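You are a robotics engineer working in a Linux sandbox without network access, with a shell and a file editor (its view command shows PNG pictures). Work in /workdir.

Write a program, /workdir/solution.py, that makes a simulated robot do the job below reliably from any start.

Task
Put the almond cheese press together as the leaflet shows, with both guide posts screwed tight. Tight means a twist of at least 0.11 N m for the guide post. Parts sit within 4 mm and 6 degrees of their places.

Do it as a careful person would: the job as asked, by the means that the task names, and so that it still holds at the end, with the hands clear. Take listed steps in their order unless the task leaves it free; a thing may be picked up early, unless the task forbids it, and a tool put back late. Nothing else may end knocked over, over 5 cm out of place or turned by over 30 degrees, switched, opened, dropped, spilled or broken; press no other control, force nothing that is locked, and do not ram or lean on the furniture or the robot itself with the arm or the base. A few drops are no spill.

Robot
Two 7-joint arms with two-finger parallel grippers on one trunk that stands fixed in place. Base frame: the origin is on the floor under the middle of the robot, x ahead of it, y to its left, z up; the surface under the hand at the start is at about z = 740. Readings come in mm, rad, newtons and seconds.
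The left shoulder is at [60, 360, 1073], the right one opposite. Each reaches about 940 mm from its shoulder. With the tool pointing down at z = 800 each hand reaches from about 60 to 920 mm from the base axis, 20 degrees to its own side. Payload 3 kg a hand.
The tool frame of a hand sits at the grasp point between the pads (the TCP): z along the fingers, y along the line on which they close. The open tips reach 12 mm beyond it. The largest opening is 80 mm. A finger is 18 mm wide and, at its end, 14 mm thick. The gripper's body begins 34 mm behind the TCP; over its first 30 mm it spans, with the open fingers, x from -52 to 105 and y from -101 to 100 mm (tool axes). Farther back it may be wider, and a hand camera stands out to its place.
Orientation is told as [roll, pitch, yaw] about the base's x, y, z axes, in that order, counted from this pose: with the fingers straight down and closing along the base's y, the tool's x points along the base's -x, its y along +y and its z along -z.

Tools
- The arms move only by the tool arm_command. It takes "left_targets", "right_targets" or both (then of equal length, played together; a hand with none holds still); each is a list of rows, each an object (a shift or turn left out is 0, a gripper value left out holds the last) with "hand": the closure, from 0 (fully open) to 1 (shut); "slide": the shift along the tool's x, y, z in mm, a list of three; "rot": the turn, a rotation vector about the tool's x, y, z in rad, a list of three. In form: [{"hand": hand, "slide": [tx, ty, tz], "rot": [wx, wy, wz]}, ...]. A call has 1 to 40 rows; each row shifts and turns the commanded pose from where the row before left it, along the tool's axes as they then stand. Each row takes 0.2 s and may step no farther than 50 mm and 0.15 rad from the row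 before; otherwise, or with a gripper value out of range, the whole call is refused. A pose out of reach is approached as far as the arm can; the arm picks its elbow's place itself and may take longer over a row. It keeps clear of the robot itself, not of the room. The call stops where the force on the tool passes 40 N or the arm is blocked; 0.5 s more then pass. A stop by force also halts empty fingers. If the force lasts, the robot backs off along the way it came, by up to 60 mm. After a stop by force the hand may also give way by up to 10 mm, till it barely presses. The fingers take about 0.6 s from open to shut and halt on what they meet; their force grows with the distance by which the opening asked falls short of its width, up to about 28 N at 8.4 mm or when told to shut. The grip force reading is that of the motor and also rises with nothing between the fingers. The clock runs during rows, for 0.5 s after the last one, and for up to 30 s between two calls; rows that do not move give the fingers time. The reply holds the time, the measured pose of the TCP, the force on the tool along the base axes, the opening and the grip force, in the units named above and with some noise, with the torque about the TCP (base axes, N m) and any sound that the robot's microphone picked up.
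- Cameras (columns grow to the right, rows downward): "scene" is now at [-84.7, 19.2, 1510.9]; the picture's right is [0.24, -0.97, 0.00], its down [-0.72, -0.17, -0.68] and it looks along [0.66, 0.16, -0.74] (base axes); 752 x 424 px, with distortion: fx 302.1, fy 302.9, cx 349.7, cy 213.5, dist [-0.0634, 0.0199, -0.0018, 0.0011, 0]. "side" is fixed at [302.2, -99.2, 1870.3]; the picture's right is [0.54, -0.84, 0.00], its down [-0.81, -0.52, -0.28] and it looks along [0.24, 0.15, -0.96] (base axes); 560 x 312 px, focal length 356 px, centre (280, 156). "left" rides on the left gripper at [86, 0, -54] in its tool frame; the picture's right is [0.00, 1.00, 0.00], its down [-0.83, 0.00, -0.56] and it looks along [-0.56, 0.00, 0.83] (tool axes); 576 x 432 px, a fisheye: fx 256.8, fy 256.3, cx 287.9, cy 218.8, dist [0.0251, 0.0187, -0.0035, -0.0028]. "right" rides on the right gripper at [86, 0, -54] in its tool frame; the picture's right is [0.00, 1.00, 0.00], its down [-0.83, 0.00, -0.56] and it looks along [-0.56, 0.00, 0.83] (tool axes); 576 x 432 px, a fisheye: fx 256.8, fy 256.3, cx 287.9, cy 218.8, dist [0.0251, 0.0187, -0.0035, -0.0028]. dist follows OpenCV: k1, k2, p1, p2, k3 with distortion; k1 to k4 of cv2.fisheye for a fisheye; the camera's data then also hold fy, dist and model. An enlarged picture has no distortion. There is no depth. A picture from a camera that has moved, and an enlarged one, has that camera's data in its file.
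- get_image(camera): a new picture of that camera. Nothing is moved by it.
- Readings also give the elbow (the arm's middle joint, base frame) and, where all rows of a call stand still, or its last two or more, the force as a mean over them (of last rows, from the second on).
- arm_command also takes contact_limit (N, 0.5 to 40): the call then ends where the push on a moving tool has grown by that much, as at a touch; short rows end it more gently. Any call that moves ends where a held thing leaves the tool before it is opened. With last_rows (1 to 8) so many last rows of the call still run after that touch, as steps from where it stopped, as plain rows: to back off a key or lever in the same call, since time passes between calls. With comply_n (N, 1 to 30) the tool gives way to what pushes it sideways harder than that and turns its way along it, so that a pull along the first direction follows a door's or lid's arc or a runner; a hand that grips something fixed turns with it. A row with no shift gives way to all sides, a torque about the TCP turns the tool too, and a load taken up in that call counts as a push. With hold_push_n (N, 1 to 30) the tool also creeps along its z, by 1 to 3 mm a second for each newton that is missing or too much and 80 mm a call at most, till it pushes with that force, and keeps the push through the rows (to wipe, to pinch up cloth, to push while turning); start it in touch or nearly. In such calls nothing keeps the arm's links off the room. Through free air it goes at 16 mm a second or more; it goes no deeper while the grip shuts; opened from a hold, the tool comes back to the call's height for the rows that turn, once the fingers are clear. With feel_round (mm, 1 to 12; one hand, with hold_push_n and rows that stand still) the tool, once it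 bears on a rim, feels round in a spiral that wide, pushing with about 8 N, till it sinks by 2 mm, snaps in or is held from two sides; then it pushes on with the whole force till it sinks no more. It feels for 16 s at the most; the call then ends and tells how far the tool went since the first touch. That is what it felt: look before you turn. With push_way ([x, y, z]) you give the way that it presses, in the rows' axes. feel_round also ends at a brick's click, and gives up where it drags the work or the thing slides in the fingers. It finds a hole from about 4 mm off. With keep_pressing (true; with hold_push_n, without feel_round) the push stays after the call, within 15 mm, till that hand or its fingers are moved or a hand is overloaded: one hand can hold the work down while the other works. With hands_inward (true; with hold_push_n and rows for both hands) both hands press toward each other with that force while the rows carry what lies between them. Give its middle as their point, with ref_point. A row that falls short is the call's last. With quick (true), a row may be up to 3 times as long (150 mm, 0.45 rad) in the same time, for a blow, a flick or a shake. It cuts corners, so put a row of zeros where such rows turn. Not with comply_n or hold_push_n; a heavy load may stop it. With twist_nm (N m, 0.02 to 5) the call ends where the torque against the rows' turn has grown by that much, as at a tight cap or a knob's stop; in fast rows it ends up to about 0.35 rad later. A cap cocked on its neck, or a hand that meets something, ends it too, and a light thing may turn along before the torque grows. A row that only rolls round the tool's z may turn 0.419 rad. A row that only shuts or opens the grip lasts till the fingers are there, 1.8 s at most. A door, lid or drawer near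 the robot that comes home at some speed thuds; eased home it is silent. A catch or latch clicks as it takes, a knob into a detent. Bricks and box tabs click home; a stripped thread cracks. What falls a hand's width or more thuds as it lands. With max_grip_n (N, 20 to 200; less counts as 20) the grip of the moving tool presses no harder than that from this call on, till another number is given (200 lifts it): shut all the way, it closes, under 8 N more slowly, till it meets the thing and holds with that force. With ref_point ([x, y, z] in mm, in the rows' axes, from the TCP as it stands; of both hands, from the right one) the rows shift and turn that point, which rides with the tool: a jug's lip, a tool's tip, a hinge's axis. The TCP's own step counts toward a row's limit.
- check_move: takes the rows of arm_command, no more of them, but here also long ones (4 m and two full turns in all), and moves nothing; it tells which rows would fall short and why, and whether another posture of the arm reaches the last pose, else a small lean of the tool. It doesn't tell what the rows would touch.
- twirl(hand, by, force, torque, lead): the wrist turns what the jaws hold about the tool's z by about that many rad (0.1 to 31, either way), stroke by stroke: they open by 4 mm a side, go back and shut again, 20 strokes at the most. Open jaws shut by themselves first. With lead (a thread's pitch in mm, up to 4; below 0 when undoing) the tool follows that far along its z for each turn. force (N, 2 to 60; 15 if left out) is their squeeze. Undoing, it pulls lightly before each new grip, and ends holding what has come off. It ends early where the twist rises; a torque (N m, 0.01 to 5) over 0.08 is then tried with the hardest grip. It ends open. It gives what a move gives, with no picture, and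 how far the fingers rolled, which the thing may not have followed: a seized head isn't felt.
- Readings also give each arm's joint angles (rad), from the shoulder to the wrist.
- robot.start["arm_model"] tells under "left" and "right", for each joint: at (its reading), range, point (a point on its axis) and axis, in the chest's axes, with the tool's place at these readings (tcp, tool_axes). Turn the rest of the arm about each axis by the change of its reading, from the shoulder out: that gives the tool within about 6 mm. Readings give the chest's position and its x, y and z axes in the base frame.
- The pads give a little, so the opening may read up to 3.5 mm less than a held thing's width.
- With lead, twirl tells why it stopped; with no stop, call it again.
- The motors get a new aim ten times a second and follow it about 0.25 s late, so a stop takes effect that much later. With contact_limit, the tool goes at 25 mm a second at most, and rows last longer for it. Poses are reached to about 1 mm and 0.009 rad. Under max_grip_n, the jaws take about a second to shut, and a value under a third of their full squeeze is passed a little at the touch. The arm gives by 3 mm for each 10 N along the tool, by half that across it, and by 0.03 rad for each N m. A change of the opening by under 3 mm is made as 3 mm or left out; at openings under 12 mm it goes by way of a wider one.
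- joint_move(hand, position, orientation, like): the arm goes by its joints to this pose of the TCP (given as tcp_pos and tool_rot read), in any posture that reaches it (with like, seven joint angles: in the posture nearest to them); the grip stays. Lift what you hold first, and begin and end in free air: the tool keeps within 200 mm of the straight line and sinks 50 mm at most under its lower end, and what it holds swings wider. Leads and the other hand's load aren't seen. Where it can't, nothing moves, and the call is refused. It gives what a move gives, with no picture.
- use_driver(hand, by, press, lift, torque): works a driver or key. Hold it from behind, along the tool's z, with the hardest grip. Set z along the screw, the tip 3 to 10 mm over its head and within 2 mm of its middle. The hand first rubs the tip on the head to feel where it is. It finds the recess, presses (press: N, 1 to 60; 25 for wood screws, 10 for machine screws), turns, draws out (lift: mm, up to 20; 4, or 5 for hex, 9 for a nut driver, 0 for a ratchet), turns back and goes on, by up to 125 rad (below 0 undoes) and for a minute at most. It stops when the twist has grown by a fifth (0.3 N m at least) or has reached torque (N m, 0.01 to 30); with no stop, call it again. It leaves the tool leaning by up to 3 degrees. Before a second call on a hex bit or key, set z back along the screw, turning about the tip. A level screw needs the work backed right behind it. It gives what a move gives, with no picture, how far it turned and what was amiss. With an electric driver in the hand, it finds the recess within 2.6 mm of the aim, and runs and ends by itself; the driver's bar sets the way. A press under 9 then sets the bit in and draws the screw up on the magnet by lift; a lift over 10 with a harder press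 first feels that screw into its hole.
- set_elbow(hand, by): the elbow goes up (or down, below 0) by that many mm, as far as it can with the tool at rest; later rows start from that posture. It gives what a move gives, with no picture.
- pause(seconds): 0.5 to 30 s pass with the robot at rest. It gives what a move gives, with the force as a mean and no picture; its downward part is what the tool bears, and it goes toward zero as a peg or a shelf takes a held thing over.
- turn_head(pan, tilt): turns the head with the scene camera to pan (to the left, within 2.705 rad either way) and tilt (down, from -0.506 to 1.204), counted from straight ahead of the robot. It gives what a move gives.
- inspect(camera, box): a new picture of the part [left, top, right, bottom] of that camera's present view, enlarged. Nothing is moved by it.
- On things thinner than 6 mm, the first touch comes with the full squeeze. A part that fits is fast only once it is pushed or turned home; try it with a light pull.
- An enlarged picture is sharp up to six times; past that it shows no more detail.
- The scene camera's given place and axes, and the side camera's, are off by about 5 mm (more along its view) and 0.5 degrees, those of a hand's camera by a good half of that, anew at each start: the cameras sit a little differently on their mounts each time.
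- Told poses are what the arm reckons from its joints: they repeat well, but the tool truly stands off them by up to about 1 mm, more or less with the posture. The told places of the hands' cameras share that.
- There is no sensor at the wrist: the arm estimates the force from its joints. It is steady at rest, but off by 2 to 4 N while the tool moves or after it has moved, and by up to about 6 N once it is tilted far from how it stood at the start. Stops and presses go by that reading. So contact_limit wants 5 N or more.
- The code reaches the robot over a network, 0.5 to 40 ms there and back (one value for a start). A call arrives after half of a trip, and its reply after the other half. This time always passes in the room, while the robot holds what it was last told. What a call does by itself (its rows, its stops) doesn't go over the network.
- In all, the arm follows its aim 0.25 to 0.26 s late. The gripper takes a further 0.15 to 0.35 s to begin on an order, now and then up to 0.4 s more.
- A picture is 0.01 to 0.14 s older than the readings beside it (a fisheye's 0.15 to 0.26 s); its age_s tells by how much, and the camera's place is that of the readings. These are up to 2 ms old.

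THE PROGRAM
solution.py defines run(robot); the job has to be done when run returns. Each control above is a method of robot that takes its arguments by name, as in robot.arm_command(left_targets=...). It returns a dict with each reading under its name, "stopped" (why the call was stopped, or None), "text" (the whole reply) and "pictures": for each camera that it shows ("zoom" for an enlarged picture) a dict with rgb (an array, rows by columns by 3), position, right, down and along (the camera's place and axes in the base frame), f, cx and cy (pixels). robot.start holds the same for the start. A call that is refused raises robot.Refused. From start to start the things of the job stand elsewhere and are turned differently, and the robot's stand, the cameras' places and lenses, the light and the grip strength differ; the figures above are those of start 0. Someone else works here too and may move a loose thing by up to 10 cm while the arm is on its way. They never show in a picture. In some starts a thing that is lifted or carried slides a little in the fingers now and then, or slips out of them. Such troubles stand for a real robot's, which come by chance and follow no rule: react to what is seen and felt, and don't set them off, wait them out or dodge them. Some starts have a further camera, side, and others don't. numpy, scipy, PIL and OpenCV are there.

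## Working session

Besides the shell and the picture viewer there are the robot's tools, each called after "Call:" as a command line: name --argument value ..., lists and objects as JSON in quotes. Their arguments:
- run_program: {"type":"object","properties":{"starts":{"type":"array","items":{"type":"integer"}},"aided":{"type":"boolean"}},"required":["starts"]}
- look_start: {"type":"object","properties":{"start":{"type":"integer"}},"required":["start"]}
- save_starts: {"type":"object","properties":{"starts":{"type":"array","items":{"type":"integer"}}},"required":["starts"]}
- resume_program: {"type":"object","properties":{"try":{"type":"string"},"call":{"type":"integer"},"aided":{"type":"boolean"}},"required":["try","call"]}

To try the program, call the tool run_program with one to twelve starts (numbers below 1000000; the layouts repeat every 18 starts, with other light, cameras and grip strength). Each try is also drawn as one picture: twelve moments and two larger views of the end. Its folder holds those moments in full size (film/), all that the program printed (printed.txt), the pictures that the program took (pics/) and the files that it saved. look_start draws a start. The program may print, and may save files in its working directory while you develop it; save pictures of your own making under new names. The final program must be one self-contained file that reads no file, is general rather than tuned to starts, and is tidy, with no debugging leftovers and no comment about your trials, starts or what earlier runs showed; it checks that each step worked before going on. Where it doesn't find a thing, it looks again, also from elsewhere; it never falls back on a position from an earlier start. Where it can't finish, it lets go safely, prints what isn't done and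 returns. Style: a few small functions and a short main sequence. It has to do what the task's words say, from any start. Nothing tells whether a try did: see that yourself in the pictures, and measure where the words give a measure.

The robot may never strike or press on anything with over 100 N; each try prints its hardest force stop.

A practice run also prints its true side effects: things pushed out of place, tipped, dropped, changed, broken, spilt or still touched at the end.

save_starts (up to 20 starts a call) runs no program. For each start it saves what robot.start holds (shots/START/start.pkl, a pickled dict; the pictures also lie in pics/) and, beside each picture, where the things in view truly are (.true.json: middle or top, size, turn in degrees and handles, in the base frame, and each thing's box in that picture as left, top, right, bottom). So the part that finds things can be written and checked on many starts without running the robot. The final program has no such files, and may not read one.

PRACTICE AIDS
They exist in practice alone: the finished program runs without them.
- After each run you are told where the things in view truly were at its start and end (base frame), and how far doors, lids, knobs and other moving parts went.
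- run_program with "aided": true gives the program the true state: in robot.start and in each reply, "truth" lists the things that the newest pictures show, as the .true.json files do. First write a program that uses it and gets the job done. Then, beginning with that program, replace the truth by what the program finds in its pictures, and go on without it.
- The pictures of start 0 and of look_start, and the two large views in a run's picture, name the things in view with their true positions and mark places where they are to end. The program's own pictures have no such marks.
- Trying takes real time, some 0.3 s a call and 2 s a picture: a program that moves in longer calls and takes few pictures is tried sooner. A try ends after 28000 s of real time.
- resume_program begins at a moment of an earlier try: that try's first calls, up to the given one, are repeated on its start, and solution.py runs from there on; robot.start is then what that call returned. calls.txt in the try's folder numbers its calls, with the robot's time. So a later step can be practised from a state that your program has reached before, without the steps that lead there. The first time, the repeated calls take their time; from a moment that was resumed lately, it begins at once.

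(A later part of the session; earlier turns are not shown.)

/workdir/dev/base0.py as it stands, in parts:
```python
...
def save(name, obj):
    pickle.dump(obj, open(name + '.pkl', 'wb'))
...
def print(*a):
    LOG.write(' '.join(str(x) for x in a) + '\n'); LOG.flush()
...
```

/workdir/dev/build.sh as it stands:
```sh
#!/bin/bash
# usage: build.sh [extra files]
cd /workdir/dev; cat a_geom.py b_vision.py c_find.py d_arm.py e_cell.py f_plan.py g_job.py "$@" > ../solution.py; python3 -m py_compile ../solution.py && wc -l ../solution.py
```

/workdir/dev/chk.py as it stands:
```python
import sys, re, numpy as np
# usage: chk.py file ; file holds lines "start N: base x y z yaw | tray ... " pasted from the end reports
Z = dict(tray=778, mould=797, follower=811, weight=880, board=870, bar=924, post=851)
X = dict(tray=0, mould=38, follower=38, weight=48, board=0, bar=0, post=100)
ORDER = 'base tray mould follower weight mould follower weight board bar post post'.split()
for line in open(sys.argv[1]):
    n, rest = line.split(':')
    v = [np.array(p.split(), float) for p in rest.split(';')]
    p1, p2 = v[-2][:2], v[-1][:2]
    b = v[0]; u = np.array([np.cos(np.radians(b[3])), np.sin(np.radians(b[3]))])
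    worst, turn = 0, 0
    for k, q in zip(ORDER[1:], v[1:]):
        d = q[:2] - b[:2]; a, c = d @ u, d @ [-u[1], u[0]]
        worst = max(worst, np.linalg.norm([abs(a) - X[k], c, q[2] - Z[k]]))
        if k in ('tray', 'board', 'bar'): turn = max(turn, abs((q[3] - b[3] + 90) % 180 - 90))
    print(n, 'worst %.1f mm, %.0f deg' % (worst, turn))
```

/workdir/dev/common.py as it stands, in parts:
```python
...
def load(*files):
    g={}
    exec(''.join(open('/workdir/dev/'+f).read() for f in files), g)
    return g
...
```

```bash
cd /workdir/runs/038_start230; grep -n -A9 "> push" log.txt | grep contact_limit | cut -c1-210; grep -n "TEXT" log.txt | cut -c1-200 | head; cd /workdir/dev; : > z_cfg.py; ./build.sh; awk 'length>120' ../solution.py | wc -l; diff final_036.py ../solution.py; cp ../solution.py final_039.py; md5sum ../solution.py
```

```text
58-  #36 t1057 arm_c l 21 {'contact_limit': 7} [487.4, 53.8, 795.7] [0.0, -0.004, -0.162] F [1.4, -2.1, 0.3] w 0.0 q [0.2 0.5 0.4] 
152-  #97 t1167 arm_c l 21 {'contact_limit': 7} [511.0, 33.3, 794.7] [-0.002, 0.0, -0.789] F [1.6, -0.9, -1.6] w 0.0 q [0.4 0.5 0.2] 
280-  #177 t1308 arm_c r 21 {'contact_limit': 7} [512.1, 40.3, 795.3] [0.003, 0.0, 1.051] F [-0.2, -0.3, -1.5] w 0.0 q [0.7 0.6 0.1] 
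281-  #178 t1312 arm_c r 20 {'contact_limit': 7} [483.5, -9.1, 812.1] [0.003, -0.002, 1.051] F [1.1, -1.0, -0.4] w 0.0 q [0.6 0.5 0.1] 
619-  #399 t1694 arm_c r 21 {'contact_limit': 7} [515.7, -38.1, 794.6] [-0.002, -0.001, 0.787] F [-0.5, -0.4, -1.2] w 0.0 q [0.6 0.5 0.1] 
620-  #400 t1698 arm_c r 20 {'contact_limit': 7} [555.8, 1.7, 812.1] [-0.002, -0.001, 0.787] F [0.4, -1.6, -2.6] w 0.0 q [0.6 0.6 0.1] 
846-  #547 t1955 arm_c r 20 {'contact_limit': 7} [453.1, 117.3, 795.2] [0.002, -0.002, 1.047] F [0.8, 0.2, -2.5] w 0.0 q [0.6 0.7 0.3] 
343:     TEXT stopped in row 9 (right hand): the held thing left the tool; the commanded pose is now the measured one
1479 ../solution.py
0
1114c1114
< # A push starts with the shut fingers at the origin of its frame and runs along the frame's x.
---
> # A push starts with the shut fingers at the origin of its frame; its stroke is counted in the frame's axes.
1119c1119
<     """The pushes that lay a flat part from its edge onto its foot."""
---
>     """The pushes that lay a flat part from its edge onto its foot; they rise, so that it tips rather than slides."""
1126c1126,1127
<                    frame @ pose(-thickness / 2 - 20, 0, height + 4), 17 + height / 2, fallen.T)
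---
>                    frame @ pose(-thickness / 2 - 20, 0, height + 1), [11 + 0.85 * height, 0, 0.55 * thickness],
>                    fallen.T)
1139c1140
<                 yield Push(way.cost + length / 40, behind, length + 6, poses[-1])
---
>                 yield Push(way.cost + length / 40, behind, [length + 6, 0, 0], poses[-1])
1230c1231
<         shift = pose(*option.stroke * option.frame[:3, 0])
---
>         shift = pose(*option.frame[:3, :3] @ option.stroke)
a30b808249c239940d44974ade8d5fd0  ../solution.py
```

Call:
run_program --starts '[236,237,238,239,240,241,242,243,244,245,246,247]'

```text
start 236: the program ran to its end; ended at 1081 s after 510 calls; force stops 0; side effects: none; picture: runs/039_start236/film.png
truly, at the start (base frame, mm): press base middle [696.0, 92.0, 759.0], turned -87.0 degrees; drip tray middle [613.0, 336.0, 752.0], turned 91.0 degrees; cheese mould middle [545.0, 104.0, 767.0], turned -144.0 degrees; follower middle [552.0, -264.0, 777.0], turned 117.0 degrees; iron weight middle [830.0, -104.0, 755.0], turned -99.0 degrees; cheese mould middle [722.0, -126.0, 767.0], turned -141.0 degrees; follower middle [606.0, -141.0, 777.0], turned -95.0 degrees; iron weight middle [763.0, -220.0, 755.0], turned -128.0 degrees; pressing board middle [831.0, 122.0, 761.0], turned -92.0 degrees; tie bar middle [475.0, -74.0, 748.0], turned 112.0 degrees; guide post middle [755.0, 355.0, 838.0], turned -58.0 degrees; guide post middle [789.0, 301.0, 838.0], turned -58.0 degrees; peg block middle [772.0, 328.0, 754.0], turned -58.0 degrees; carrying knob middle [683.0, 530.0, 792.0], turned -90.0 degrees
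truly, at the end (base frame, mm): press base middle [693.0, 90.0, 759.0], turned -88.0 degrees; drip tray middle [694.0, 90.0, 778.0], turned 92.0 degrees; cheese mould middle [695.0, 52.0, 797.0], turned -172.0 degrees; follower middle [696.0, 52.0, 811.0], turned 119.0 degrees; iron weight middle [695.0, 42.0, 880.0], turned 157.0 degrees; cheese mould middle [692.0, 127.0, 797.0], turned -155.0 degrees; follower middle [692.0, 127.0, 811.0], turned -64.0 degrees; iron weight middle [693.0, 139.0, 880.0], turned -142.0 degrees; pressing board middle [694.0, 90.0, 870.0], turned 92.0 degrees; tie bar middle [693.0, 90.0, 924.0], turned 92.0 degrees; guide post middle [697.0, -10.0, 851.0], turned -85.0 degrees; guide post middle [690.0, 190.0, 851.0], turned -71.0 degrees; teal stick lid middle [600.0, 630.0, 804.0], turned 0.0 degrees; yellow stick lid middle [643.0, 630.0, 804.0], turned 0.0 degrees
The press is together.

start 237: the program ran to its end; ended at 937 s after 527 calls; force stops 0; side effects: none; picture: runs/039_start237/film.png
truly, at the start (base frame, mm): press base middle [663.0, 56.0, 759.0], turned -87.0 degrees; drip tray middle [569.0, 300.0, 752.0], turned -10.0 degrees; cheese mould middle [437.0, -119.0, 767.0], turned -42.0 degrees; follower middle [460.0, 73.0, 777.0], turned -166.0 degrees; iron weight middle [554.0, -298.0, 755.0], turned -86.0 degrees; cheese mould middle [592.0, -163.0, 767.0], turned 83.0 degrees; follower middle [885.0, -249.0, 777.0], turned 155.0 degrees; iron weight middle [738.0, -182.0, 755.0], turned -160.0 degrees; pressing board middle [774.0, 55.0, 761.0], turned -87.0 degrees; tie bar middle [544.0, 18.0, 748.0], turned 90.0 degrees; guide post middle [750.0, 328.0, 838.0], turned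 -81.0 degrees; guide post middle [761.0, 265.0, 838.0], turned -81.0 degrees; carrying knob middle [633.0, 480.0, 792.0], turned -90.0 degrees; peg block middle [755.0, 297.0, 754.0], turned -81.0 degrees; teal stick lid middle [551.0, 580.0, 804.0], turned 0.0 degrees; yellow stick lid middle [593.0, 580.0, 804.0], turned 0.0 degrees
truly, at the end (base frame, mm): press base middle [656.0, 55.0, 759.0], turned -91.0 degrees; drip tray middle [657.0, 54.0, 778.0], turned -91.0 degrees; cheese mould middle [658.0, 92.0, 797.0], turned -12.0 degrees; follower middle [658.0, 92.0, 811.0], turned -152.0 degrees; iron weight middle [656.0, 8.0, 880.0], turned -43.0 degrees; cheese mould middle [657.0, 16.0, 797.0], turned 52.0 degrees; follower middle [657.0, 17.0, 811.0], turned 4.0 degrees; iron weight middle [657.0, 105.0, 880.0], turned 79.0 degrees; pressing board middle [656.0, 56.0, 870.0], turned 89.0 degrees; tie bar middle [656.0, 55.0, 924.0], turned 89.0 degrees; guide post middle [654.0, -45.0, 851.0], turned -102.0 degrees; guide post middle [658.0, 155.0, 851.0], turned -88.0 degrees; teal stick lid middle [551.0, 580.0, 804.0], turned 0.0 degrees; yellow stick lid middle [593.0, 580.0, 804.0], turned 0.0 degrees; pink stick lid middle [636.0, 580.0, 804.0], turned 0.0 degrees
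The press is together.

start 238: the program ran to its end; ended at 1149 s after 671 calls; force stops 0; side effects: none; picture: runs/039_start238/film.png
truly, at the start (base frame, mm): press base middle [665.0, 174.0, 759.0], turned -95.0 degrees; drip tray middle [474.0, 454.0, 752.0], turned -64.0 degrees; cheese mould middle [619.0, -160.0, 767.0], turned -107.0 degrees; follower middle [766.0, -208.0, 777.0], turned 34.0 degrees; iron weight middle [438.0, 6.0, 755.0], turned -90.0 degrees; cheese mould middle [617.0, -9.0, 767.0], turned 100.0 degrees; follower middle [520.0, -24.0, 777.0], turned -43.0 degrees; iron weight middle [764.0, -60.0, 755.0], turned 62.0 degrees; pressing board middle [773.0, 150.0, 761.0], turned -90.0 degrees; tie bar middle [446.0, 147.0, 748.0], turned -17.0 degrees; guide post middle [696.0, 452.0, 838.0], turned -91.0 degrees; guide post middle [695.0, 388.0, 838.0], turned -91.0 degrees; peg block middle [696.0, 420.0, 754.0], turned -91.0 degrees; carrying knob middle [633.0, 580.0, 792.0], turned -90.0 degrees
truly, at the end (base frame, mm): press base middle [664.0, 174.0, 759.0], turned -95.0 degrees; drip tray middle [664.0, 173.0, 778.0], turned -95.0 degrees; cheese mould middle [668.0, 211.0, 797.0], turned -82.0 degrees; follower middle [660.0, 136.0, 811.0], turned -143.0 degrees; iron weight middle [668.0, 222.0, 880.0], turned -96.0 degrees; cheese mould middle [661.0, 136.0, 797.0], turned -160.0 degrees; follower middle [667.0, 212.0, 811.0], turned -13.0 degrees; iron weight middle [659.0, 127.0, 880.0], turned 100.0 degrees; pressing board middle [664.0, 175.0, 870.0], turned 84.0 degrees; tie bar middle [665.0, 174.0, 924.0], turned -95.0 degrees; guide post middle [655.0, 74.0, 851.0], turned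 123.0 degrees; guide post middle [674.0, 273.0, 851.0], turned -78.0 degrees; teal stick lid middle [550.0, 680.0, 804.0], turned 0.0 degrees; yellow stick lid middle [593.0, 680.0, 804.0], turned 0.0 degrees; pink stick lid middle [636.0, 680.0, 804.0], turned 0.0 degrees; carrying knob middle [633.0, 580.0, 792.0], turned -90.0 degrees
Setback: the left hand was stopped: stopped in row 8 (left hand): the held thing left the tool; the commanded pose is now the measured one.
Setback: the right hand was stopped: stopped in row 9 (right hand): the held thing left the tool; the commanded pose is now the measured one.
The press is together.

start 239: the program ran to its end; ended at 1016 s after 522 calls; force stops 0; side effects: none; picture: runs/039_start239/film.png
truly, at the start (base frame, mm): press base middle [649.0, 36.0, 759.0], turned -88.0 degrees; drip tray middle [563.0, 334.0, 752.0], turned 104.0 degrees; cheese mould middle [419.0, -1.0, 767.0], turned -36.0 degrees; follower middle [425.0, -86.0, 777.0], turned -2.0 degrees; iron weight middle [618.0, -144.0, 755.0], turned 50.0 degrees; cheese mould middle [495.0, -197.0, 767.0], turned -31.0 degrees; follower middle [647.0, -358.0, 777.0], turned -137.0 degrees; iron weight middle [773.0, -248.0, 755.0], turned -49.0 degrees; pressing board middle [766.0, -15.0, 761.0], turned -89.0 degrees; tie bar middle [527.0, 47.0, 748.0], turned -93.0 degrees; guide post middle [765.0, 324.0, 838.0], turned -103.0 degrees; guide post middle [750.0, 261.0, 838.0], turned -103.0 degrees; peg block middle [758.0, 292.0, 754.0], turned -103.0 degrees; cheese press leaflet middle [921.0, 67.0, 873.0], turned -91.0 degrees; carrying knob middle [633.0, 480.0, 792.0], turned -90.0 degrees
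truly, at the end (base frame, mm): press base middle [647.0, 34.0, 759.0], turned -89.0 degrees; drip tray middle [647.0, 34.0, 778.0], turned 91.0 degrees; cheese mould middle [648.0, -3.0, 797.0], turned -79.0 degrees; follower middle [645.0, 73.0, 811.0], turned 30.0 degrees; iron weight middle [646.0, 83.0, 880.0], turned 36.0 degrees; cheese mould middle [645.0, 72.0, 797.0], turned 0.0 degrees; follower middle [648.0, -3.0, 811.0], turned -121.0 degrees; iron weight middle [650.0, -13.0, 880.0], turned -17.0 degrees; pressing board middle [648.0, 35.0, 870.0], turned 91.0 degrees; tie bar middle [647.0, 34.0, 924.0], turned -89.0 degrees; guide post middle [649.0, -66.0, 851.0], turned -145.0 degrees; guide post middle [644.0, 134.0, 851.0], turned -102.0 degrees; teal stick lid middle [550.0, 580.0, 804.0], turned 0.0 degrees; yellow stick lid middle [593.0, 580.0, 804.0], turned 0.0 degrees; pink stick lid middle [636.0, 580.0, 804.0], turned 0.0 degrees
The press is together.

start 240: the program ran to its end; ended at 1300 s after 684 calls; force stops 0; side effects: none; picture: runs/039_start240/film.png
truly, at the start (base frame, mm): press base middle [716.0, 55.0, 759.0], turned -89.0 degrees; drip tray middle [480.0, 116.0, 752.0], turned 91.0 degrees; cheese mould middle [679.0, -167.0, 767.0], turned -158.0 degrees; follower middle [899.0, -308.0, 777.0], turned 0.0 degrees; iron weight middle [801.0, -187.0, 755.0], turned -118.0 degrees; cheese mould middle [475.0, -114.0, 767.0], turned -1.0 degrees; follower middle [674.0, -348.0, 777.0], turned 6.0 degrees; iron weight middle [778.0, -314.0, 755.0], turned 120.0 degrees; pressing board middle [823.0, 50.0, 761.0], turned -90.0 degrees; tie bar middle [576.0, 73.0, 748.0], turned -97.0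 degrees; guide post middle [743.0, 311.0, 838.0], turned -71.0 degrees; guide post middle [763.0, 251.0, 838.0], turned -71.0 degrees; peg block middle [753.0, 281.0, 754.0], turned -71.0 degrees; carrying knob middle [683.0, 480.0, 792.0], turned -90.0 degrees
truly, at the end (base frame, mm): press base middle [714.0, 56.0, 759.0], turned -89.0 degrees; drip tray middle [713.0, 55.0, 778.0], turned 91.0 degrees; cheese mould middle [712.0, 93.0, 797.0], turned -173.0 degrees; follower middle [713.0, 17.0, 811.0], turned 168.0 degrees; iron weight middle [715.0, 9.0, 880.0], turned -87.0 degrees; cheese mould middle [714.0, 17.0, 797.0], turned -15.0 degrees; follower middle [713.0, 92.0, 811.0], turned 7.0 degrees; iron weight middle [713.0, 105.0, 880.0], turned 121.0 degrees; pressing board middle [714.0, 56.0, 870.0], turned -89.0 degrees; tie bar middle [714.0, 56.0, 924.0], turned -89.0 degrees; guide post middle [715.0, -44.0, 851.0], turned -100.0 degrees; guide post middle [712.0, 156.0, 851.0], turned -72.0 degrees; teal stick lid middle [600.0, 580.0, 804.0], turned 0.0 degrees; yellow stick lid middle [643.0, 580.0, 804.0], turned 0.0 degrees
Setback: the right hand was stopped: stopped in row 11 (right hand): the held thing left the tool; the commanded pose is now the measured one.
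Setback: no hand can get at the follower.
The press is together.

start 241: the program ran to its end; ended at 2322 s after 1241 calls; force stops 0; side effects: none; picture: runs/039_start241/film.png
truly, at the start (base frame, mm): press base middle [766.0, 173.0, 759.0], turned -90.0 degrees; drip tray middle [567.0, 251.0, 752.0], turned -9.0 degrees; cheese mould middle [767.0, -30.0, 767.0], turned -98.0 degrees; follower middle [910.0, -115.0, 777.0], turned -2.0 degrees; iron weight middle [807.0, -197.0, 755.0], turned -34.0 degrees; cheese mould middle [693.0, -120.0, 767.0], turned -21.0 degrees; follower middle [498.0, -196.0, 777.0], turned 104.0 degrees; iron weight middle [707.0, -233.0, 755.0], turned -1.0 degrees; pressing board middle [875.0, 188.0, 761.0], turned -91.0 degrees; tie bar middle [572.0, 43.0, 748.0], turned 70.0 degrees; guide post middle [785.0, 429.0, 838.0], turned -101.0 degrees; guide post middle [772.0, 366.0, 838.0], turned -101.0 degrees; peg block middle [778.0, 398.0, 754.0], turned -101.0 degrees; carrying knob middle [733.0, 580.0, 792.0], turned -90.0 degrees; cheese press leaflet middle [1017.0, 170.0, 873.0], turned -91.0 degrees
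truly, at the end (base frame, mm): press base middle [765.0, 174.0, 759.0], turned -91.0 degrees; drip tray middle [764.0, 173.0, 778.0], turned -91.0 degrees; cheese mould middle [764.0, 135.0, 797.0], turned -84.0 degrees; follower middle [765.0, 210.0, 811.0], turned 111.0 degrees; iron weight middle [765.0, 126.0, 880.0], turned 146.0 degrees; cheese mould middle [765.0, 210.0, 797.0], turned 68.0 degrees; follower middle [764.0, 136.0, 811.0], turned 154.0 degrees; iron weight middle [767.0, 223.0, 880.0], turned 19.0 degrees; pressing board middle [766.0, 175.0, 870.0], turned 89.0 degrees; tie bar middle [766.0, 174.0, 924.0], turned 89.0 degrees; guide post middle [763.0, 74.0, 851.0], turned 76.0 degrees; guide post middle [767.0, 274.0, 851.0], turned -73.0 degrees; teal stick lid middle [650.0, 680.0, 804.0], turned 0.0 degrees
Setback: the left hand was stopped: stopped in row 5 (left hand): the held thing left the tool; the commanded pose is now the measured one.
Setback: the post is not where it was.
Setback: the post is not where it was.
Setback: the post is not where it was.
Setback: the fingers did not close on the post.
Setback: the fingers did not close on the post.
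Setback: the left hand was stopped: stopped in row 6 (left hand): the held thing left the tool; the commanded pose is now the measured one.
Setback: the left hand was stopped: stopped in row 3 (left hand): the held thing left the tool; the commanded pose is now the measured one.
Setback: the right hand was stopped: stopped in row 1 (right hand): the held thing left the tool; the commanded pose is now the measured one.
The press is together.

start 242: the program ran to its end; ended at 909 s after 498 calls; force stops 0; side effects: none; picture: runs/039_start242/film.png
truly, at the start (base frame, mm): press base middle [661.0, 38.0, 759.0], turned -90.0 degrees; drip tray middle [510.0, 358.0, 752.0], turned 31.0 degrees; cheese mould middle [529.0, -153.0, 767.0], turned -43.0 degrees; follower middle [802.0, -227.0, 777.0], turned -75.0 degrees; iron weight middle [648.0, -218.0, 755.0], turned 64.0 degrees; cheese mould middle [557.0, -285.0, 767.0], turned 0.0 degrees; follower middle [887.0, -310.0, 777.0], turned 17.0 degrees; iron weight middle [670.0, -309.0, 755.0], turned -105.0 degrees; pressing board middle [765.0, 60.0, 761.0], turned -88.0 degrees; tie bar middle [442.0, 125.0, 748.0], turned 8.0 degrees; guide post middle [744.0, 299.0, 838.0], turned -128.0 degrees; guide post middle [704.0, 249.0, 838.0], turned -128.0 degrees; peg block middle [724.0, 274.0, 754.0], turned -128.0 degrees; cheese press leaflet middle [930.0, 83.0, 873.0], turned -89.0 degrees; carrying knob middle [633.0, 480.0, 792.0], turned -90.0 degrees; pink stick lid middle [679.0, 580.0, 804.0], turned 0.0 degrees
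truly, at the end (base frame, mm): press base middle [662.0, 39.0, 759.0], turned -90.0 degrees; drip tray middle [662.0, 38.0, 778.0], turned -91.0 degrees; cheese mould middle [662.0, 0.0, 797.0], turned -74.0 degrees; follower middle [661.0, 75.0, 811.0], turned -85.0 degrees; iron weight middle [663.0, 88.0, 880.0], turned -56.0 degrees; cheese mould middle [661.0, 75.0, 797.0], turned -16.0 degrees; follower middle [662.0, 0.0, 811.0], turned -104.0 degrees; iron weight middle [663.0, -9.0, 880.0], turned -59.0 degrees; pressing board middle [662.0, 40.0, 870.0], turned -90.0 degrees; tie bar middle [662.0, 38.0, 924.0], turned -91.0 degrees; guide post middle [661.0, -61.0, 851.0], turned -148.0 degrees; guide post middle [662.0, 139.0, 851.0], turned -91.0 degrees; teal stick lid middle [550.0, 580.0, 804.0], turned 0.0 degrees; yellow stick lid middle [593.0, 580.0, 804.0], turned 0.0 degrees; pink stick lid middle [636.0, 580.0, 804.0], turned 0.0 degrees
The press is together.

start 243: the program ran to its end; ended at 939 s after 510 calls; force stops 0; side effects: none; picture: runs/039_start243/film.png
truly, at the start (base frame, mm): press base middle [647.0, 180.0, 759.0], turned -90.0 degrees; drip tray middle [632.0, 434.0, 752.0], turned -84.0 degrees; cheese mould middle [722.0, -37.0, 767.0], turned 175.0 degrees; follower middle [450.0, 255.0, 777.0], turned 37.0 degrees; iron weight middle [617.0, -20.0, 755.0], turned 153.0 degrees; cheese mould middle [798.0, -153.0, 767.0], turned 151.0 degrees; follower middle [662.0, -119.0, 777.0], turned 68.0 degrees; iron weight middle [442.0, 76.0, 755.0], turned -15.0 degrees; pressing board middle [791.0, 217.0, 761.0], turned -88.0 degrees; tie bar middle [550.0, 208.0, 748.0], turned -93.0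 degrees; guide post middle [745.0, 465.0, 838.0], turned -89.0 degrees; guide post middle [746.0, 401.0, 838.0], turned -89.0 degrees; peg block middle [746.0, 433.0, 754.0], turned -89.0 degrees; carrying knob middle [633.0, 630.0, 792.0], turned -90.0 degrees
truly, at the end (base frame, mm): press base middle [646.0, 180.0, 759.0], turned -90.0 degrees; drip tray middle [645.0, 179.0, 778.0], turned -90.0 degrees; cheese mould middle [645.0, 140.0, 797.0], turned 160.0 degrees; follower middle [646.0, 216.0, 811.0], turned 37.0 degrees; iron weight middle [647.0, 132.0, 880.0], turned 168.0 degrees; cheese mould middle [645.0, 216.0, 797.0], turned 165.0 degrees; follower middle [645.0, 140.0, 811.0], turned 69.0 degrees; iron weight middle [648.0, 228.0, 880.0], turned -29.0 degrees; pressing board middle [647.0, 180.0, 870.0], turned -90.0 degrees; tie bar middle [646.0, 180.0, 924.0], turned -90.0 degrees; guide post middle [646.0, 80.0, 851.0], turned -133.0 degrees; guide post middle [646.0, 280.0, 851.0], turned -87.0 degrees; teal stick lid middle [550.0, 730.0, 804.0], turned 0.0 degrees; yellow stick lid middle [593.0, 730.0, 804.0], turned 0.0 degrees; pink stick lid middle [636.0, 730.0, 804.0], turned 0.0 degrees; carrying knob middle [633.0, 630.0, 792.0], turned -90.0 degrees
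The press is together.

start 244: the program ran to its end; ended at 895 s after 499 calls; force stops 0; side effects: none; picture: runs/039_start244/film.png
truly, at the start (base frame, mm): press base middle [656.0, 162.0, 759.0], turned -90.0 degrees; drip tray middle [557.0, 451.0, 752.0], turned -177.0 degrees; cheese mould middle [409.0, -59.0, 767.0], turned 179.0 degrees; follower middle [846.0, -135.0, 777.0], turned -13.0 degrees; iron weight middle [724.0, -95.0, 755.0], turned 127.0 degrees; cheese mould middle [560.0, -187.0, 767.0], turned 142.0 degrees; follower middle [699.0, -216.0, 777.0], turned -155.0 degrees; iron weight middle [633.0, -70.0, 755.0], turned 176.0 degrees; pressing board middle [762.0, 190.0, 761.0], turned 88.0 degrees; tie bar middle [421.0, 210.0, 748.0], turned 103.0 degrees; guide post middle [746.0, 444.0, 838.0], turned -95.0 degrees; guide post middle [741.0, 380.0, 838.0], turned -95.0 degrees; peg block middle [744.0, 412.0, 754.0], turned -95.0 degrees; carrying knob middle [633.0, 580.0, 792.0], turned -90.0 degrees
truly, at the end (base frame, mm): press base middle [652.0, 160.0, 759.0], turned -92.0 degrees; drip tray middle [653.0, 160.0, 778.0], turned 89.0 degrees; cheese mould middle [652.0, 122.0, 797.0], turned -138.0 degrees; follower middle [653.0, 198.0, 811.0], turned 2.0 degrees; iron weight middle [653.0, 209.0, 880.0], turned -129.0 degrees; cheese mould middle [653.0, 198.0, 797.0], turned 171.0 degrees; follower middle [652.0, 123.0, 811.0], turned -97.0 degrees; iron weight middle [651.0, 113.0, 880.0], turned -126.0 degrees; pressing board middle [652.0, 161.0, 870.0], turned 88.0 degrees; tie bar middle [652.0, 160.0, 924.0], turned 88.0 degrees; guide post middle [649.0, 61.0, 851.0], turned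 -135.0 degrees; guide post middle [655.0, 260.0, 851.0], turned -89.0 degrees; teal stick lid middle [550.0, 680.0, 804.0], turned 0.0 degrees; yellow stick lid middle [593.0, 680.0, 804.0], turned 0.0 degrees; pink stick lid middle [636.0, 680.0, 804.0], turned 0.0 degrees; carrying knob middle [633.0, 580.0, 792.0], turned -90.0 degrees
The press is together.

start 245: the program ran to its end; ended at 1060 s after 559 calls; force stops 0; side effects: none; picture: runs/039_start245/film.png
truly, at the start (base frame, mm): press base middle [709.0, 90.0, 759.0], turned -87.0 degrees; drip tray middle [541.0, 311.0, 752.0], turned 148.0 degrees; cheese mould middle [750.0, -302.0, 767.0], turned -87.0 degrees; follower middle [582.0, -131.0, 777.0], turned -86.0 degrees; iron weight middle [769.0, -105.0, 755.0], turned -85.0 degrees; cheese mould middle [546.0, -302.0, 767.0], turned -6.0 degrees; follower middle [459.0, 84.0, 777.0], turned -147.0 degrees; iron weight middle [832.0, -193.0, 755.0], turned -160.0 degrees; pressing board middle [832.0, 101.0, 761.0], turned -96.0 degrees; tie bar middle [588.0, 78.0, 748.0], turned -91.0 degrees; guide post middle [784.0, 356.0, 838.0], turned -61.0 degrees; guide post middle [815.0, 300.0, 838.0], turned -61.0 degrees; carrying knob middle [683.0, 530.0, 792.0], turned -90.0 degrees; peg block middle [799.0, 328.0, 754.0], turned -61.0 degrees; teal stick lid middle [600.0, 630.0, 804.0], turned 0.0 degrees; yellow stick lid middle [643.0, 630.0, 804.0], turned 0.0 degrees
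truly, at the end (base frame, mm): press base middle [700.0, 89.0, 759.0], turned -92.0 degrees; drip tray middle [701.0, 89.0, 778.0], turned 89.0 degrees; cheese mould middle [699.0, 51.0, 797.0], turned -74.0 degrees; follower middle [698.0, 51.0, 811.0], turned -103.0 degrees; iron weight middle [698.0, 41.0, 880.0], turned 123.0 degrees; cheese mould middle [701.0, 126.0, 797.0], turned -7.0 degrees; follower middle [701.0, 126.0, 811.0], turned -132.0 degrees; iron weight middle [701.0, 137.0, 880.0], turned -162.0 degrees; pressing board middle [699.0, 89.0, 870.0], turned -92.0 degrees; tie bar middle [701.0, 89.0, 924.0], turned -92.0 degrees; guide post middle [697.0, -11.0, 851.0], turned -89.0 degrees; guide post middle [703.0, 189.0, 851.0], turned -73.0 degrees; teal stick lid middle [600.0, 630.0, 804.0], turned 0.0 degrees; yellow stick lid middle [643.0, 630.0, 804.0], turned 0.0 degrees
Setback: the board is not where it was.
The press is together.

start 246: the program ran to its end; ended at 1018 s after 534 calls; force stops 0; side effects: none; picture: runs/039_start246/film.png
truly, at the start (base frame, mm): press base middle [704.0, 109.0, 759.0], turned -88.0 degrees; drip tray middle [537.0, 383.0, 752.0], turned 65.0 degrees; cheese mould middle [598.0, -141.0, 767.0], turned -140.0 degrees; follower middle [515.0, 92.0, 777.0], turned -87.0 degrees; iron weight middle [729.0, -213.0, 755.0], turned -79.0 degrees; cheese mould middle [525.0, -284.0, 767.0], turned -32.0 degrees; follower middle [756.0, -120.0, 777.0], turned 141.0 degrees; iron weight middle [810.0, -320.0, 755.0], turned 124.0 degrees; pressing board middle [819.0, 117.0, 761.0], turned -91.0 degrees; tie bar middle [607.0, 50.0, 748.0], turned -90.0 degrees; guide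 post middle [754.0, 353.0, 838.0], turned -83.0 degrees; guide post middle [761.0, 289.0, 838.0], turned -83.0 degrees; carrying knob middle [683.0, 530.0, 792.0], turned -90.0 degrees; peg block middle [758.0, 321.0, 754.0], turned -83.0 degrees; teal stick lid middle [600.0, 630.0, 804.0], turned 0.0 degrees; yellow stick lid middle [643.0, 630.0, 804.0], turned 0.0 degrees
truly, at the end (base frame, mm): press base middle [700.0, 108.0, 759.0], turned -89.0 degrees; drip tray middle [701.0, 108.0, 778.0], turned 91.0 degrees; cheese mould middle [701.0, 70.0, 797.0], turned -94.0 degrees; follower middle [701.0, 146.0, 811.0], turned -71.0 degrees; iron weight middle [702.0, 60.0, 880.0], turned -63.0 degrees; cheese mould middle [701.0, 146.0, 797.0], turned 74.0 degrees; follower middle [701.0, 69.0, 811.0], turned 141.0 degrees; iron weight middle [701.0, 156.0, 880.0], turned 126.0 degrees; pressing board middle [701.0, 107.0, 870.0], turned -89.0 degrees; tie bar middle [700.0, 108.0, 924.0], turned -89.0 degrees; guide post middle [701.0, 8.0, 851.0], turned -116.0 degrees; guide post middle [699.0, 208.0, 851.0], turned -88.0 degrees; teal stick lid middle [600.0, 630.0, 804.0], turned 0.0 degrees; yellow stick lid middle [643.0, 630.0, 804.0], turned 0.0 degrees
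The press is together.

start 247: the program ran to its end; ended at 1021 s after 539 calls; force stops 0; side effects: none; picture: runs/039_start247/film.png
truly, at the start (base frame, mm): press base middle [703.0, 150.0, 759.0], turned -90.0 degrees; drip tray middle [539.0, 352.0, 752.0], turned -167.0 degrees; cheese mould middle [564.0, -194.0, 767.0], turned 85.0 degrees; follower middle [781.0, -119.0, 777.0], turned 52.0 degrees; iron weight middle [684.0, -229.0, 755.0], turned 139.0 degrees; cheese mould middle [665.0, -63.0, 767.0], turned -129.0 degrees; follower middle [524.0, 12.0, 777.0], turned -120.0 degrees; iron weight middle [898.0, -173.0, 755.0], turned 117.0 degrees; pressing board middle [812.0, 122.0, 761.0], turned -85.0 degrees; tie bar middle [495.0, 169.0, 748.0], turned -52.0 degrees; guide post middle [803.0, 385.0, 838.0], turned -94.0 degrees; guide post middle [799.0, 321.0, 838.0], turned -94.0 degrees; carrying knob middle [683.0, 580.0, 792.0], turned -90.0 degrees; peg block middle [801.0, 353.0, 754.0], turned -94.0 degrees; teal stick lid middle [601.0, 680.0, 804.0], turned 0.0 degrees; yellow stick lid middle [643.0, 680.0, 804.0], turned 0.0 degrees
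truly, at the end (base frame, mm): press base middle [702.0, 151.0, 759.0], turned -90.0 degrees; drip tray middle [703.0, 150.0, 778.0], turned 90.0 degrees; cheese mould middle [703.0, 188.0, 797.0], turned 115.0 degrees; follower middle [702.0, 112.0, 811.0], turned 67.0 degrees; iron weight middle [702.0, 102.0, 880.0], turned 153.0 degrees; cheese mould middle [702.0, 112.0, 797.0], turned -100.0 degrees; follower middle [702.0, 189.0, 811.0], turned -105.0 degrees; iron weight middle [701.0, 198.0, 880.0], turned 12.0 degrees; pressing board middle [702.0, 150.0, 870.0], turned -90.0 degrees; tie bar middle [703.0, 150.0, 924.0], turned -90.0 degrees; guide post middle [701.0, 51.0, 851.0], turned -118.0 degrees; guide post middle [703.0, 251.0, 851.0], turned -89.0 degrees; teal stick lid middle [601.0, 680.0, 804.0], turned 0.0 degrees; yellow stick lid middle [643.0, 680.0, 804.0], turned 0.0 degrees
The press is together.
```

```bash
cd /workdir/dev; cat > /tmp/e039.txt <<'E'
236: 693 90 759 -88;694 90 778 92;695 52 797;696 52 811;695 42 880;692 127 797;692 127 811;693 139 880;694 90 870 92;693 90 924 92;697 -10 851;690 190 851
237: 656 55 759 -91;657 54 778 -91;658 92 797;658 92 811;656 8 880;657 16 797;657 17 811;657 105 880;656 56 870 89;656 55 924 89;654 -45 851;658 155 851
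238: 664 174 759 -95;664 173 778 -95;668 211 797;660 136 811;668 222 880;661 136 797;667 212 811;659 127 880;664 175 870 84;665 174 924 -95;655 74 851;674 273 851
239: 647 34 759 -89;647 34 778 91;648 -3 797;645 73 811;646 83 880;645 72 797;648 -3 811;650 -13 880;648 35 870 91;647 34 924 -89;649 -66 851;644 134 851
240: 714 56 759 -89;713 55 778 91;712 93 797;713 17 811;715 9 880;714 17 797;713 92 811;713 105 880;714 56 870 -89;714 56 924 -89;715 -44 851;712 156 851
241: 765 174 759 -91;764 173 778 -91;764 135 797;765 210 811;765 126 880;765 210 797;764 136 811;767 223 880;766 175 870 89;766 174 924 89;763 74 851;767 274 851
242: 662 39 759 -90;662 38 778 -91;662 0 797;661 75 811;663 88 880;661 75 797;662 0 811;663 -9 880;662 40 870 -90;662 38 924 -91;661 -61 851;662 139 851
243: 646 180 759 -90;645 179 778 -90;645 140 797;646 216 811;647 132 880;645 216 797;645 140 811;648 228 880;647 180 870 -90;646 180 924 -90;646 80 851;646 280 851
244: 652 160 759 -92;653 160 778 89;652 122 797;653 198 811;653 209 880;653 198 797;652 123 811;651 113 880;652 161 870 88;652 160 924 88;649 61 851;655 260 851
245: 700 89 759 -92;701 89 778 89;699 51 797;698 51 811;698 41 880;701 126 797;701 126 811;701 137 880;699 89 870 -92;701 89 924 -92;697 -11 851;703 189 851
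246: 700 108 759 -89;701 108 778 91;701 70 797;701 146 811;702 60 880;701 146 797;701 69 811;701 156 880;701 107 870 -89;700 108 924 -89;701 8 851;699 208 851
247: 702 151 759 -90;703 150 778 90;703 188 797;702 112 811;702 102 880;702 112 797;702 189 811;701 198 880;702 150 870 -90;703 150 924 -90;701 51 851;703 251 851
E
python3 chk.py /tmp/e039.txt; cd ../runs/039_start241; grep -c . calls.txt; grep -n twirl calls.txt; ls pics | grep scene.png | tr '\n' ' '
```

```text
236 worst 2.0 mm, 0 deg
237 worst 2.0 mm, 0 deg
238 worst 1.4 mm, 1 deg
239 worst 2.4 mm, 0 deg
240 worst 2.0 mm, 0 deg
241 worst 2.1 mm, 0 deg
242 worst 2.2 mm, 1 deg
243 worst 2.2 mm, 0 deg
244 worst 1.6 mm, 1 deg
245 worst 1.0 mm, 1 deg
246 worst 1.8 mm, 0 deg
247 worst 1.4 mm, 0 deg
1241
129:129 269.3 s twirl
130:130 333.5 s twirl
131:131 390.1 s twirl
132:132 395.2 s twirl
133:133 406.8 s twirl
134:134 419.5 s twirl
713:713 1506.6 s twirl
714:714 1575.5 s twirl
715:715 1588.4 s twirl
000_scene.png 014_scene.png 065_scene.png 1031_scene.png 1202_scene.png 1288_scene.png 192_scene.png 280_scene.png 309_scene.png 360_scene.png 460_scene.png 498_scene.png 791_scene.png 
```

View /workdir/runs/039_start241/film.png

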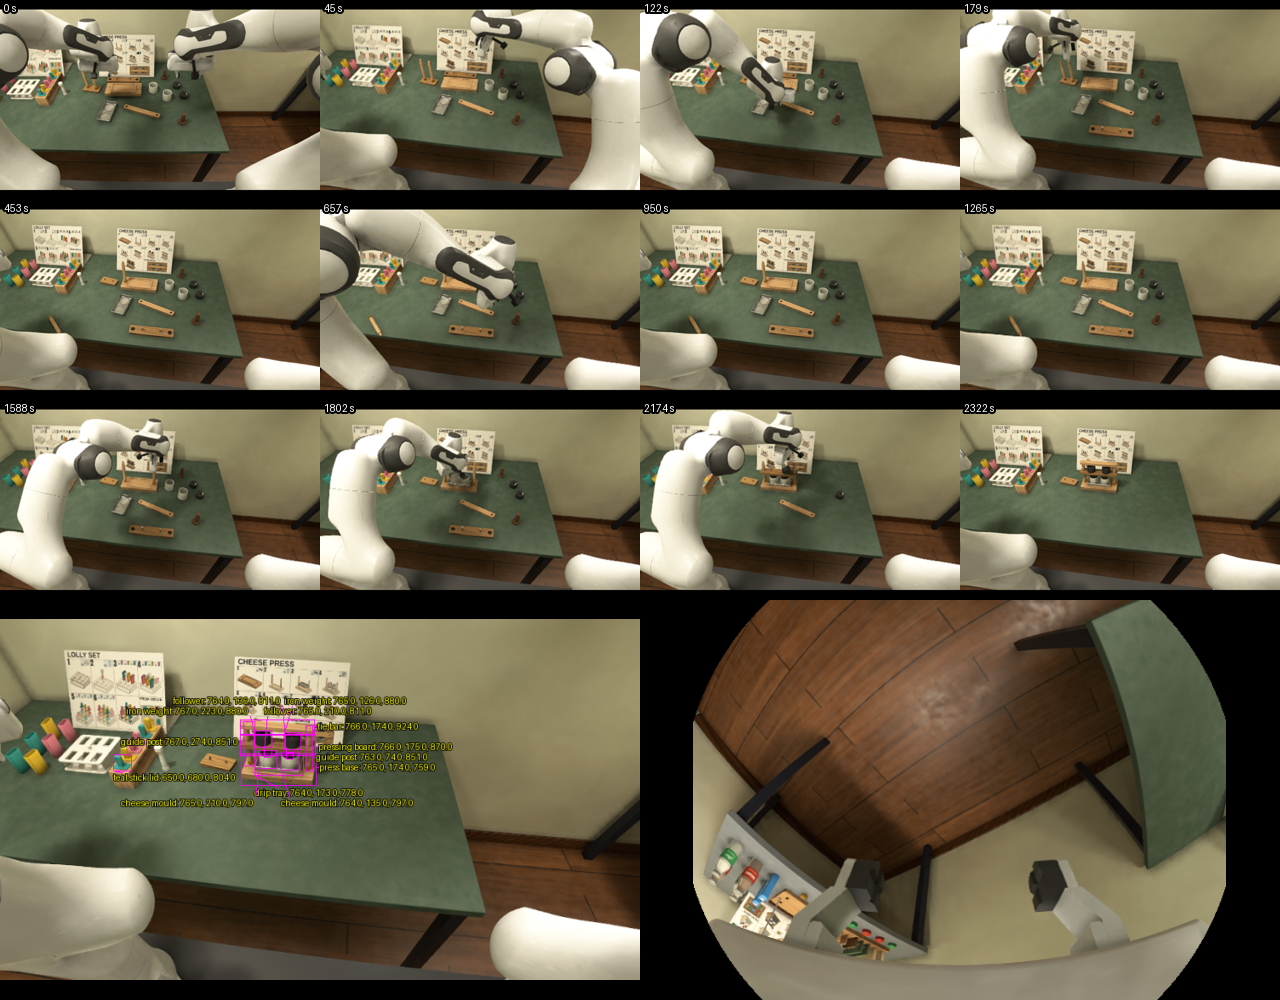

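```bash
cd /workdir/runs/039_start241/pics; ls | grep png | awk -F_ '$1>=175 && $1<=760' | sort -n | tr '\n' ' ' | sed 's/.png//g; s/_zoom//g'; python3 - <<'E'
from PIL import Image, ImageDraw
fs="192 280 309 360 460 498".split()
o=Image.new('RGB',(752*2,424*3))
for j,f in enumerate(fs):
    i=Image.open(f+"_scene.png").convert('RGB'); ImageDraw.Draw(i).text((4,4),f,fill='yellow'); o.paste(i,((j%2)*752,(j//2)*424))
o.save('/tmp/m241.png')
E
```

```text
176_left 178 185 192_scene 193 194 197 200 203 206 209 212 216 219 222 225 228 231 235 238 241 244 247 250 254 257 260 264 267 270 277_right 280_scene 281 282 285 288 291 294 297 300 305_left 309_scene 310 311 314 317 320 323 326 329 333 336 339 343 346 349 357_right 360_scene 361 362 366 369 372 375 378 381 389 392 395 398 401 404 407 411 414 417 420 423 429 432 435 439 443 446 450_left 452 460_scene 461 462 465 468 471 474 477 480 488_left 490 498_scene 499 500 503 506 509 512 515 518 524 527 530 534 537 540 543 546 549 552 555 558 564 567 570 574 577 580 583 586 589 592 595 598 604 607 610 613 616 619 622 625 628 631 634 637 642 645 648 652 656 659 663_left 665 671 678 685_left 687 695_right 697 702 708 715_right 717 725_left 727 731_left 733 738 741 748 751_left 753 
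```

View /tmp/m241.png

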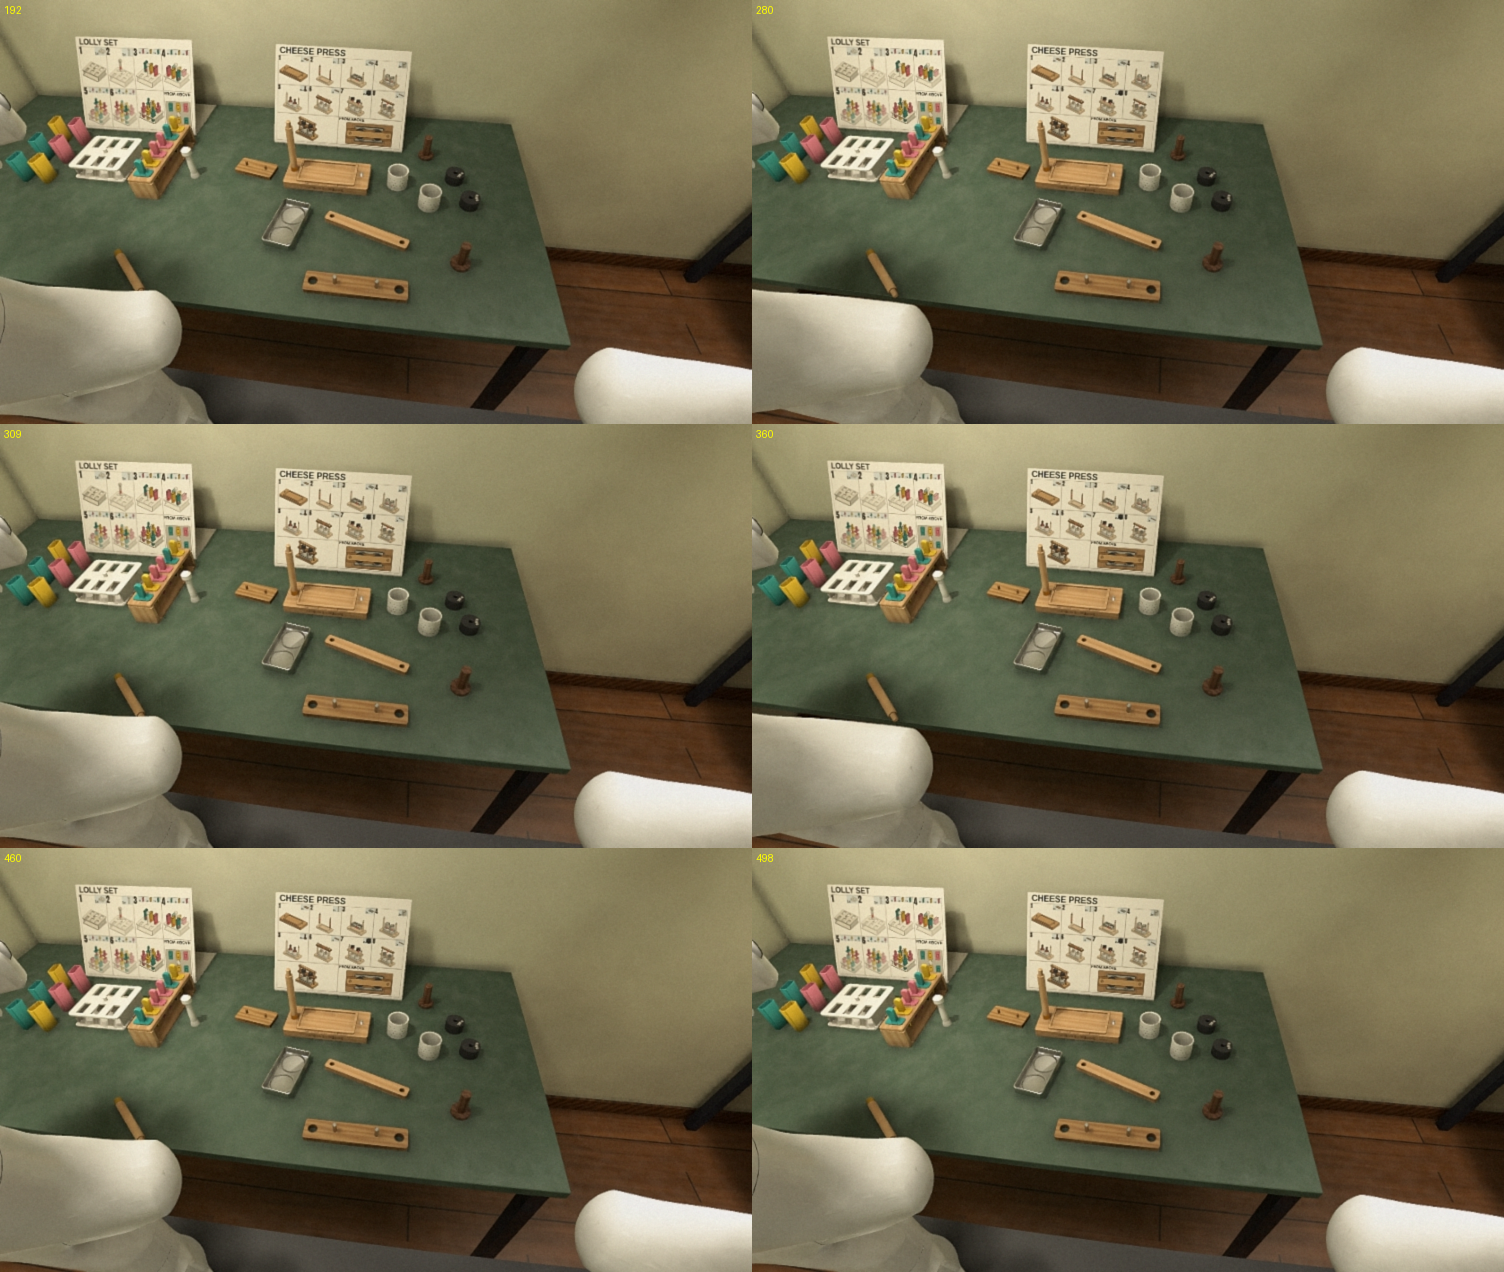

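```bash
cd /workdir/runs/039_start241/pics; python3 - <<'E'
from PIL import Image, ImageDraw
import json
fs="277_right 305_left 357_right 450_left 452_zoom 488_left 490_zoom 663_left 665_zoom".split()
o=Image.new('RGB',(500*3,400*3))
for j,f in enumerate(fs):
    i=Image.open(f+".png").convert('RGB'); i.thumbnail((500,400)); ImageDraw.Draw(i).text((4,4),f,fill='yellow'); o.paste(i,((j%3)*500,(j//3)*400))
    print(f, json.load(open(f+'.json'))['position'])
o.save('/tmp/m241b.png')
E
```

```text
277_right [506.1, 48.1, 966.8]
305_left [540.2, -4.3, 937.3]
357_right [521.4, -16.9, 913.8]
450_left [582.6, 97.9, 928.5]
452_zoom [582.6, 97.9, 928.5]
488_left [570.3, -46.2, 924.1]
490_zoom [570.3, -46.2, 924.1]
663_left [447.8, 691.2, 882.0]
665_zoom [447.8, 691.2, 882.0]
```

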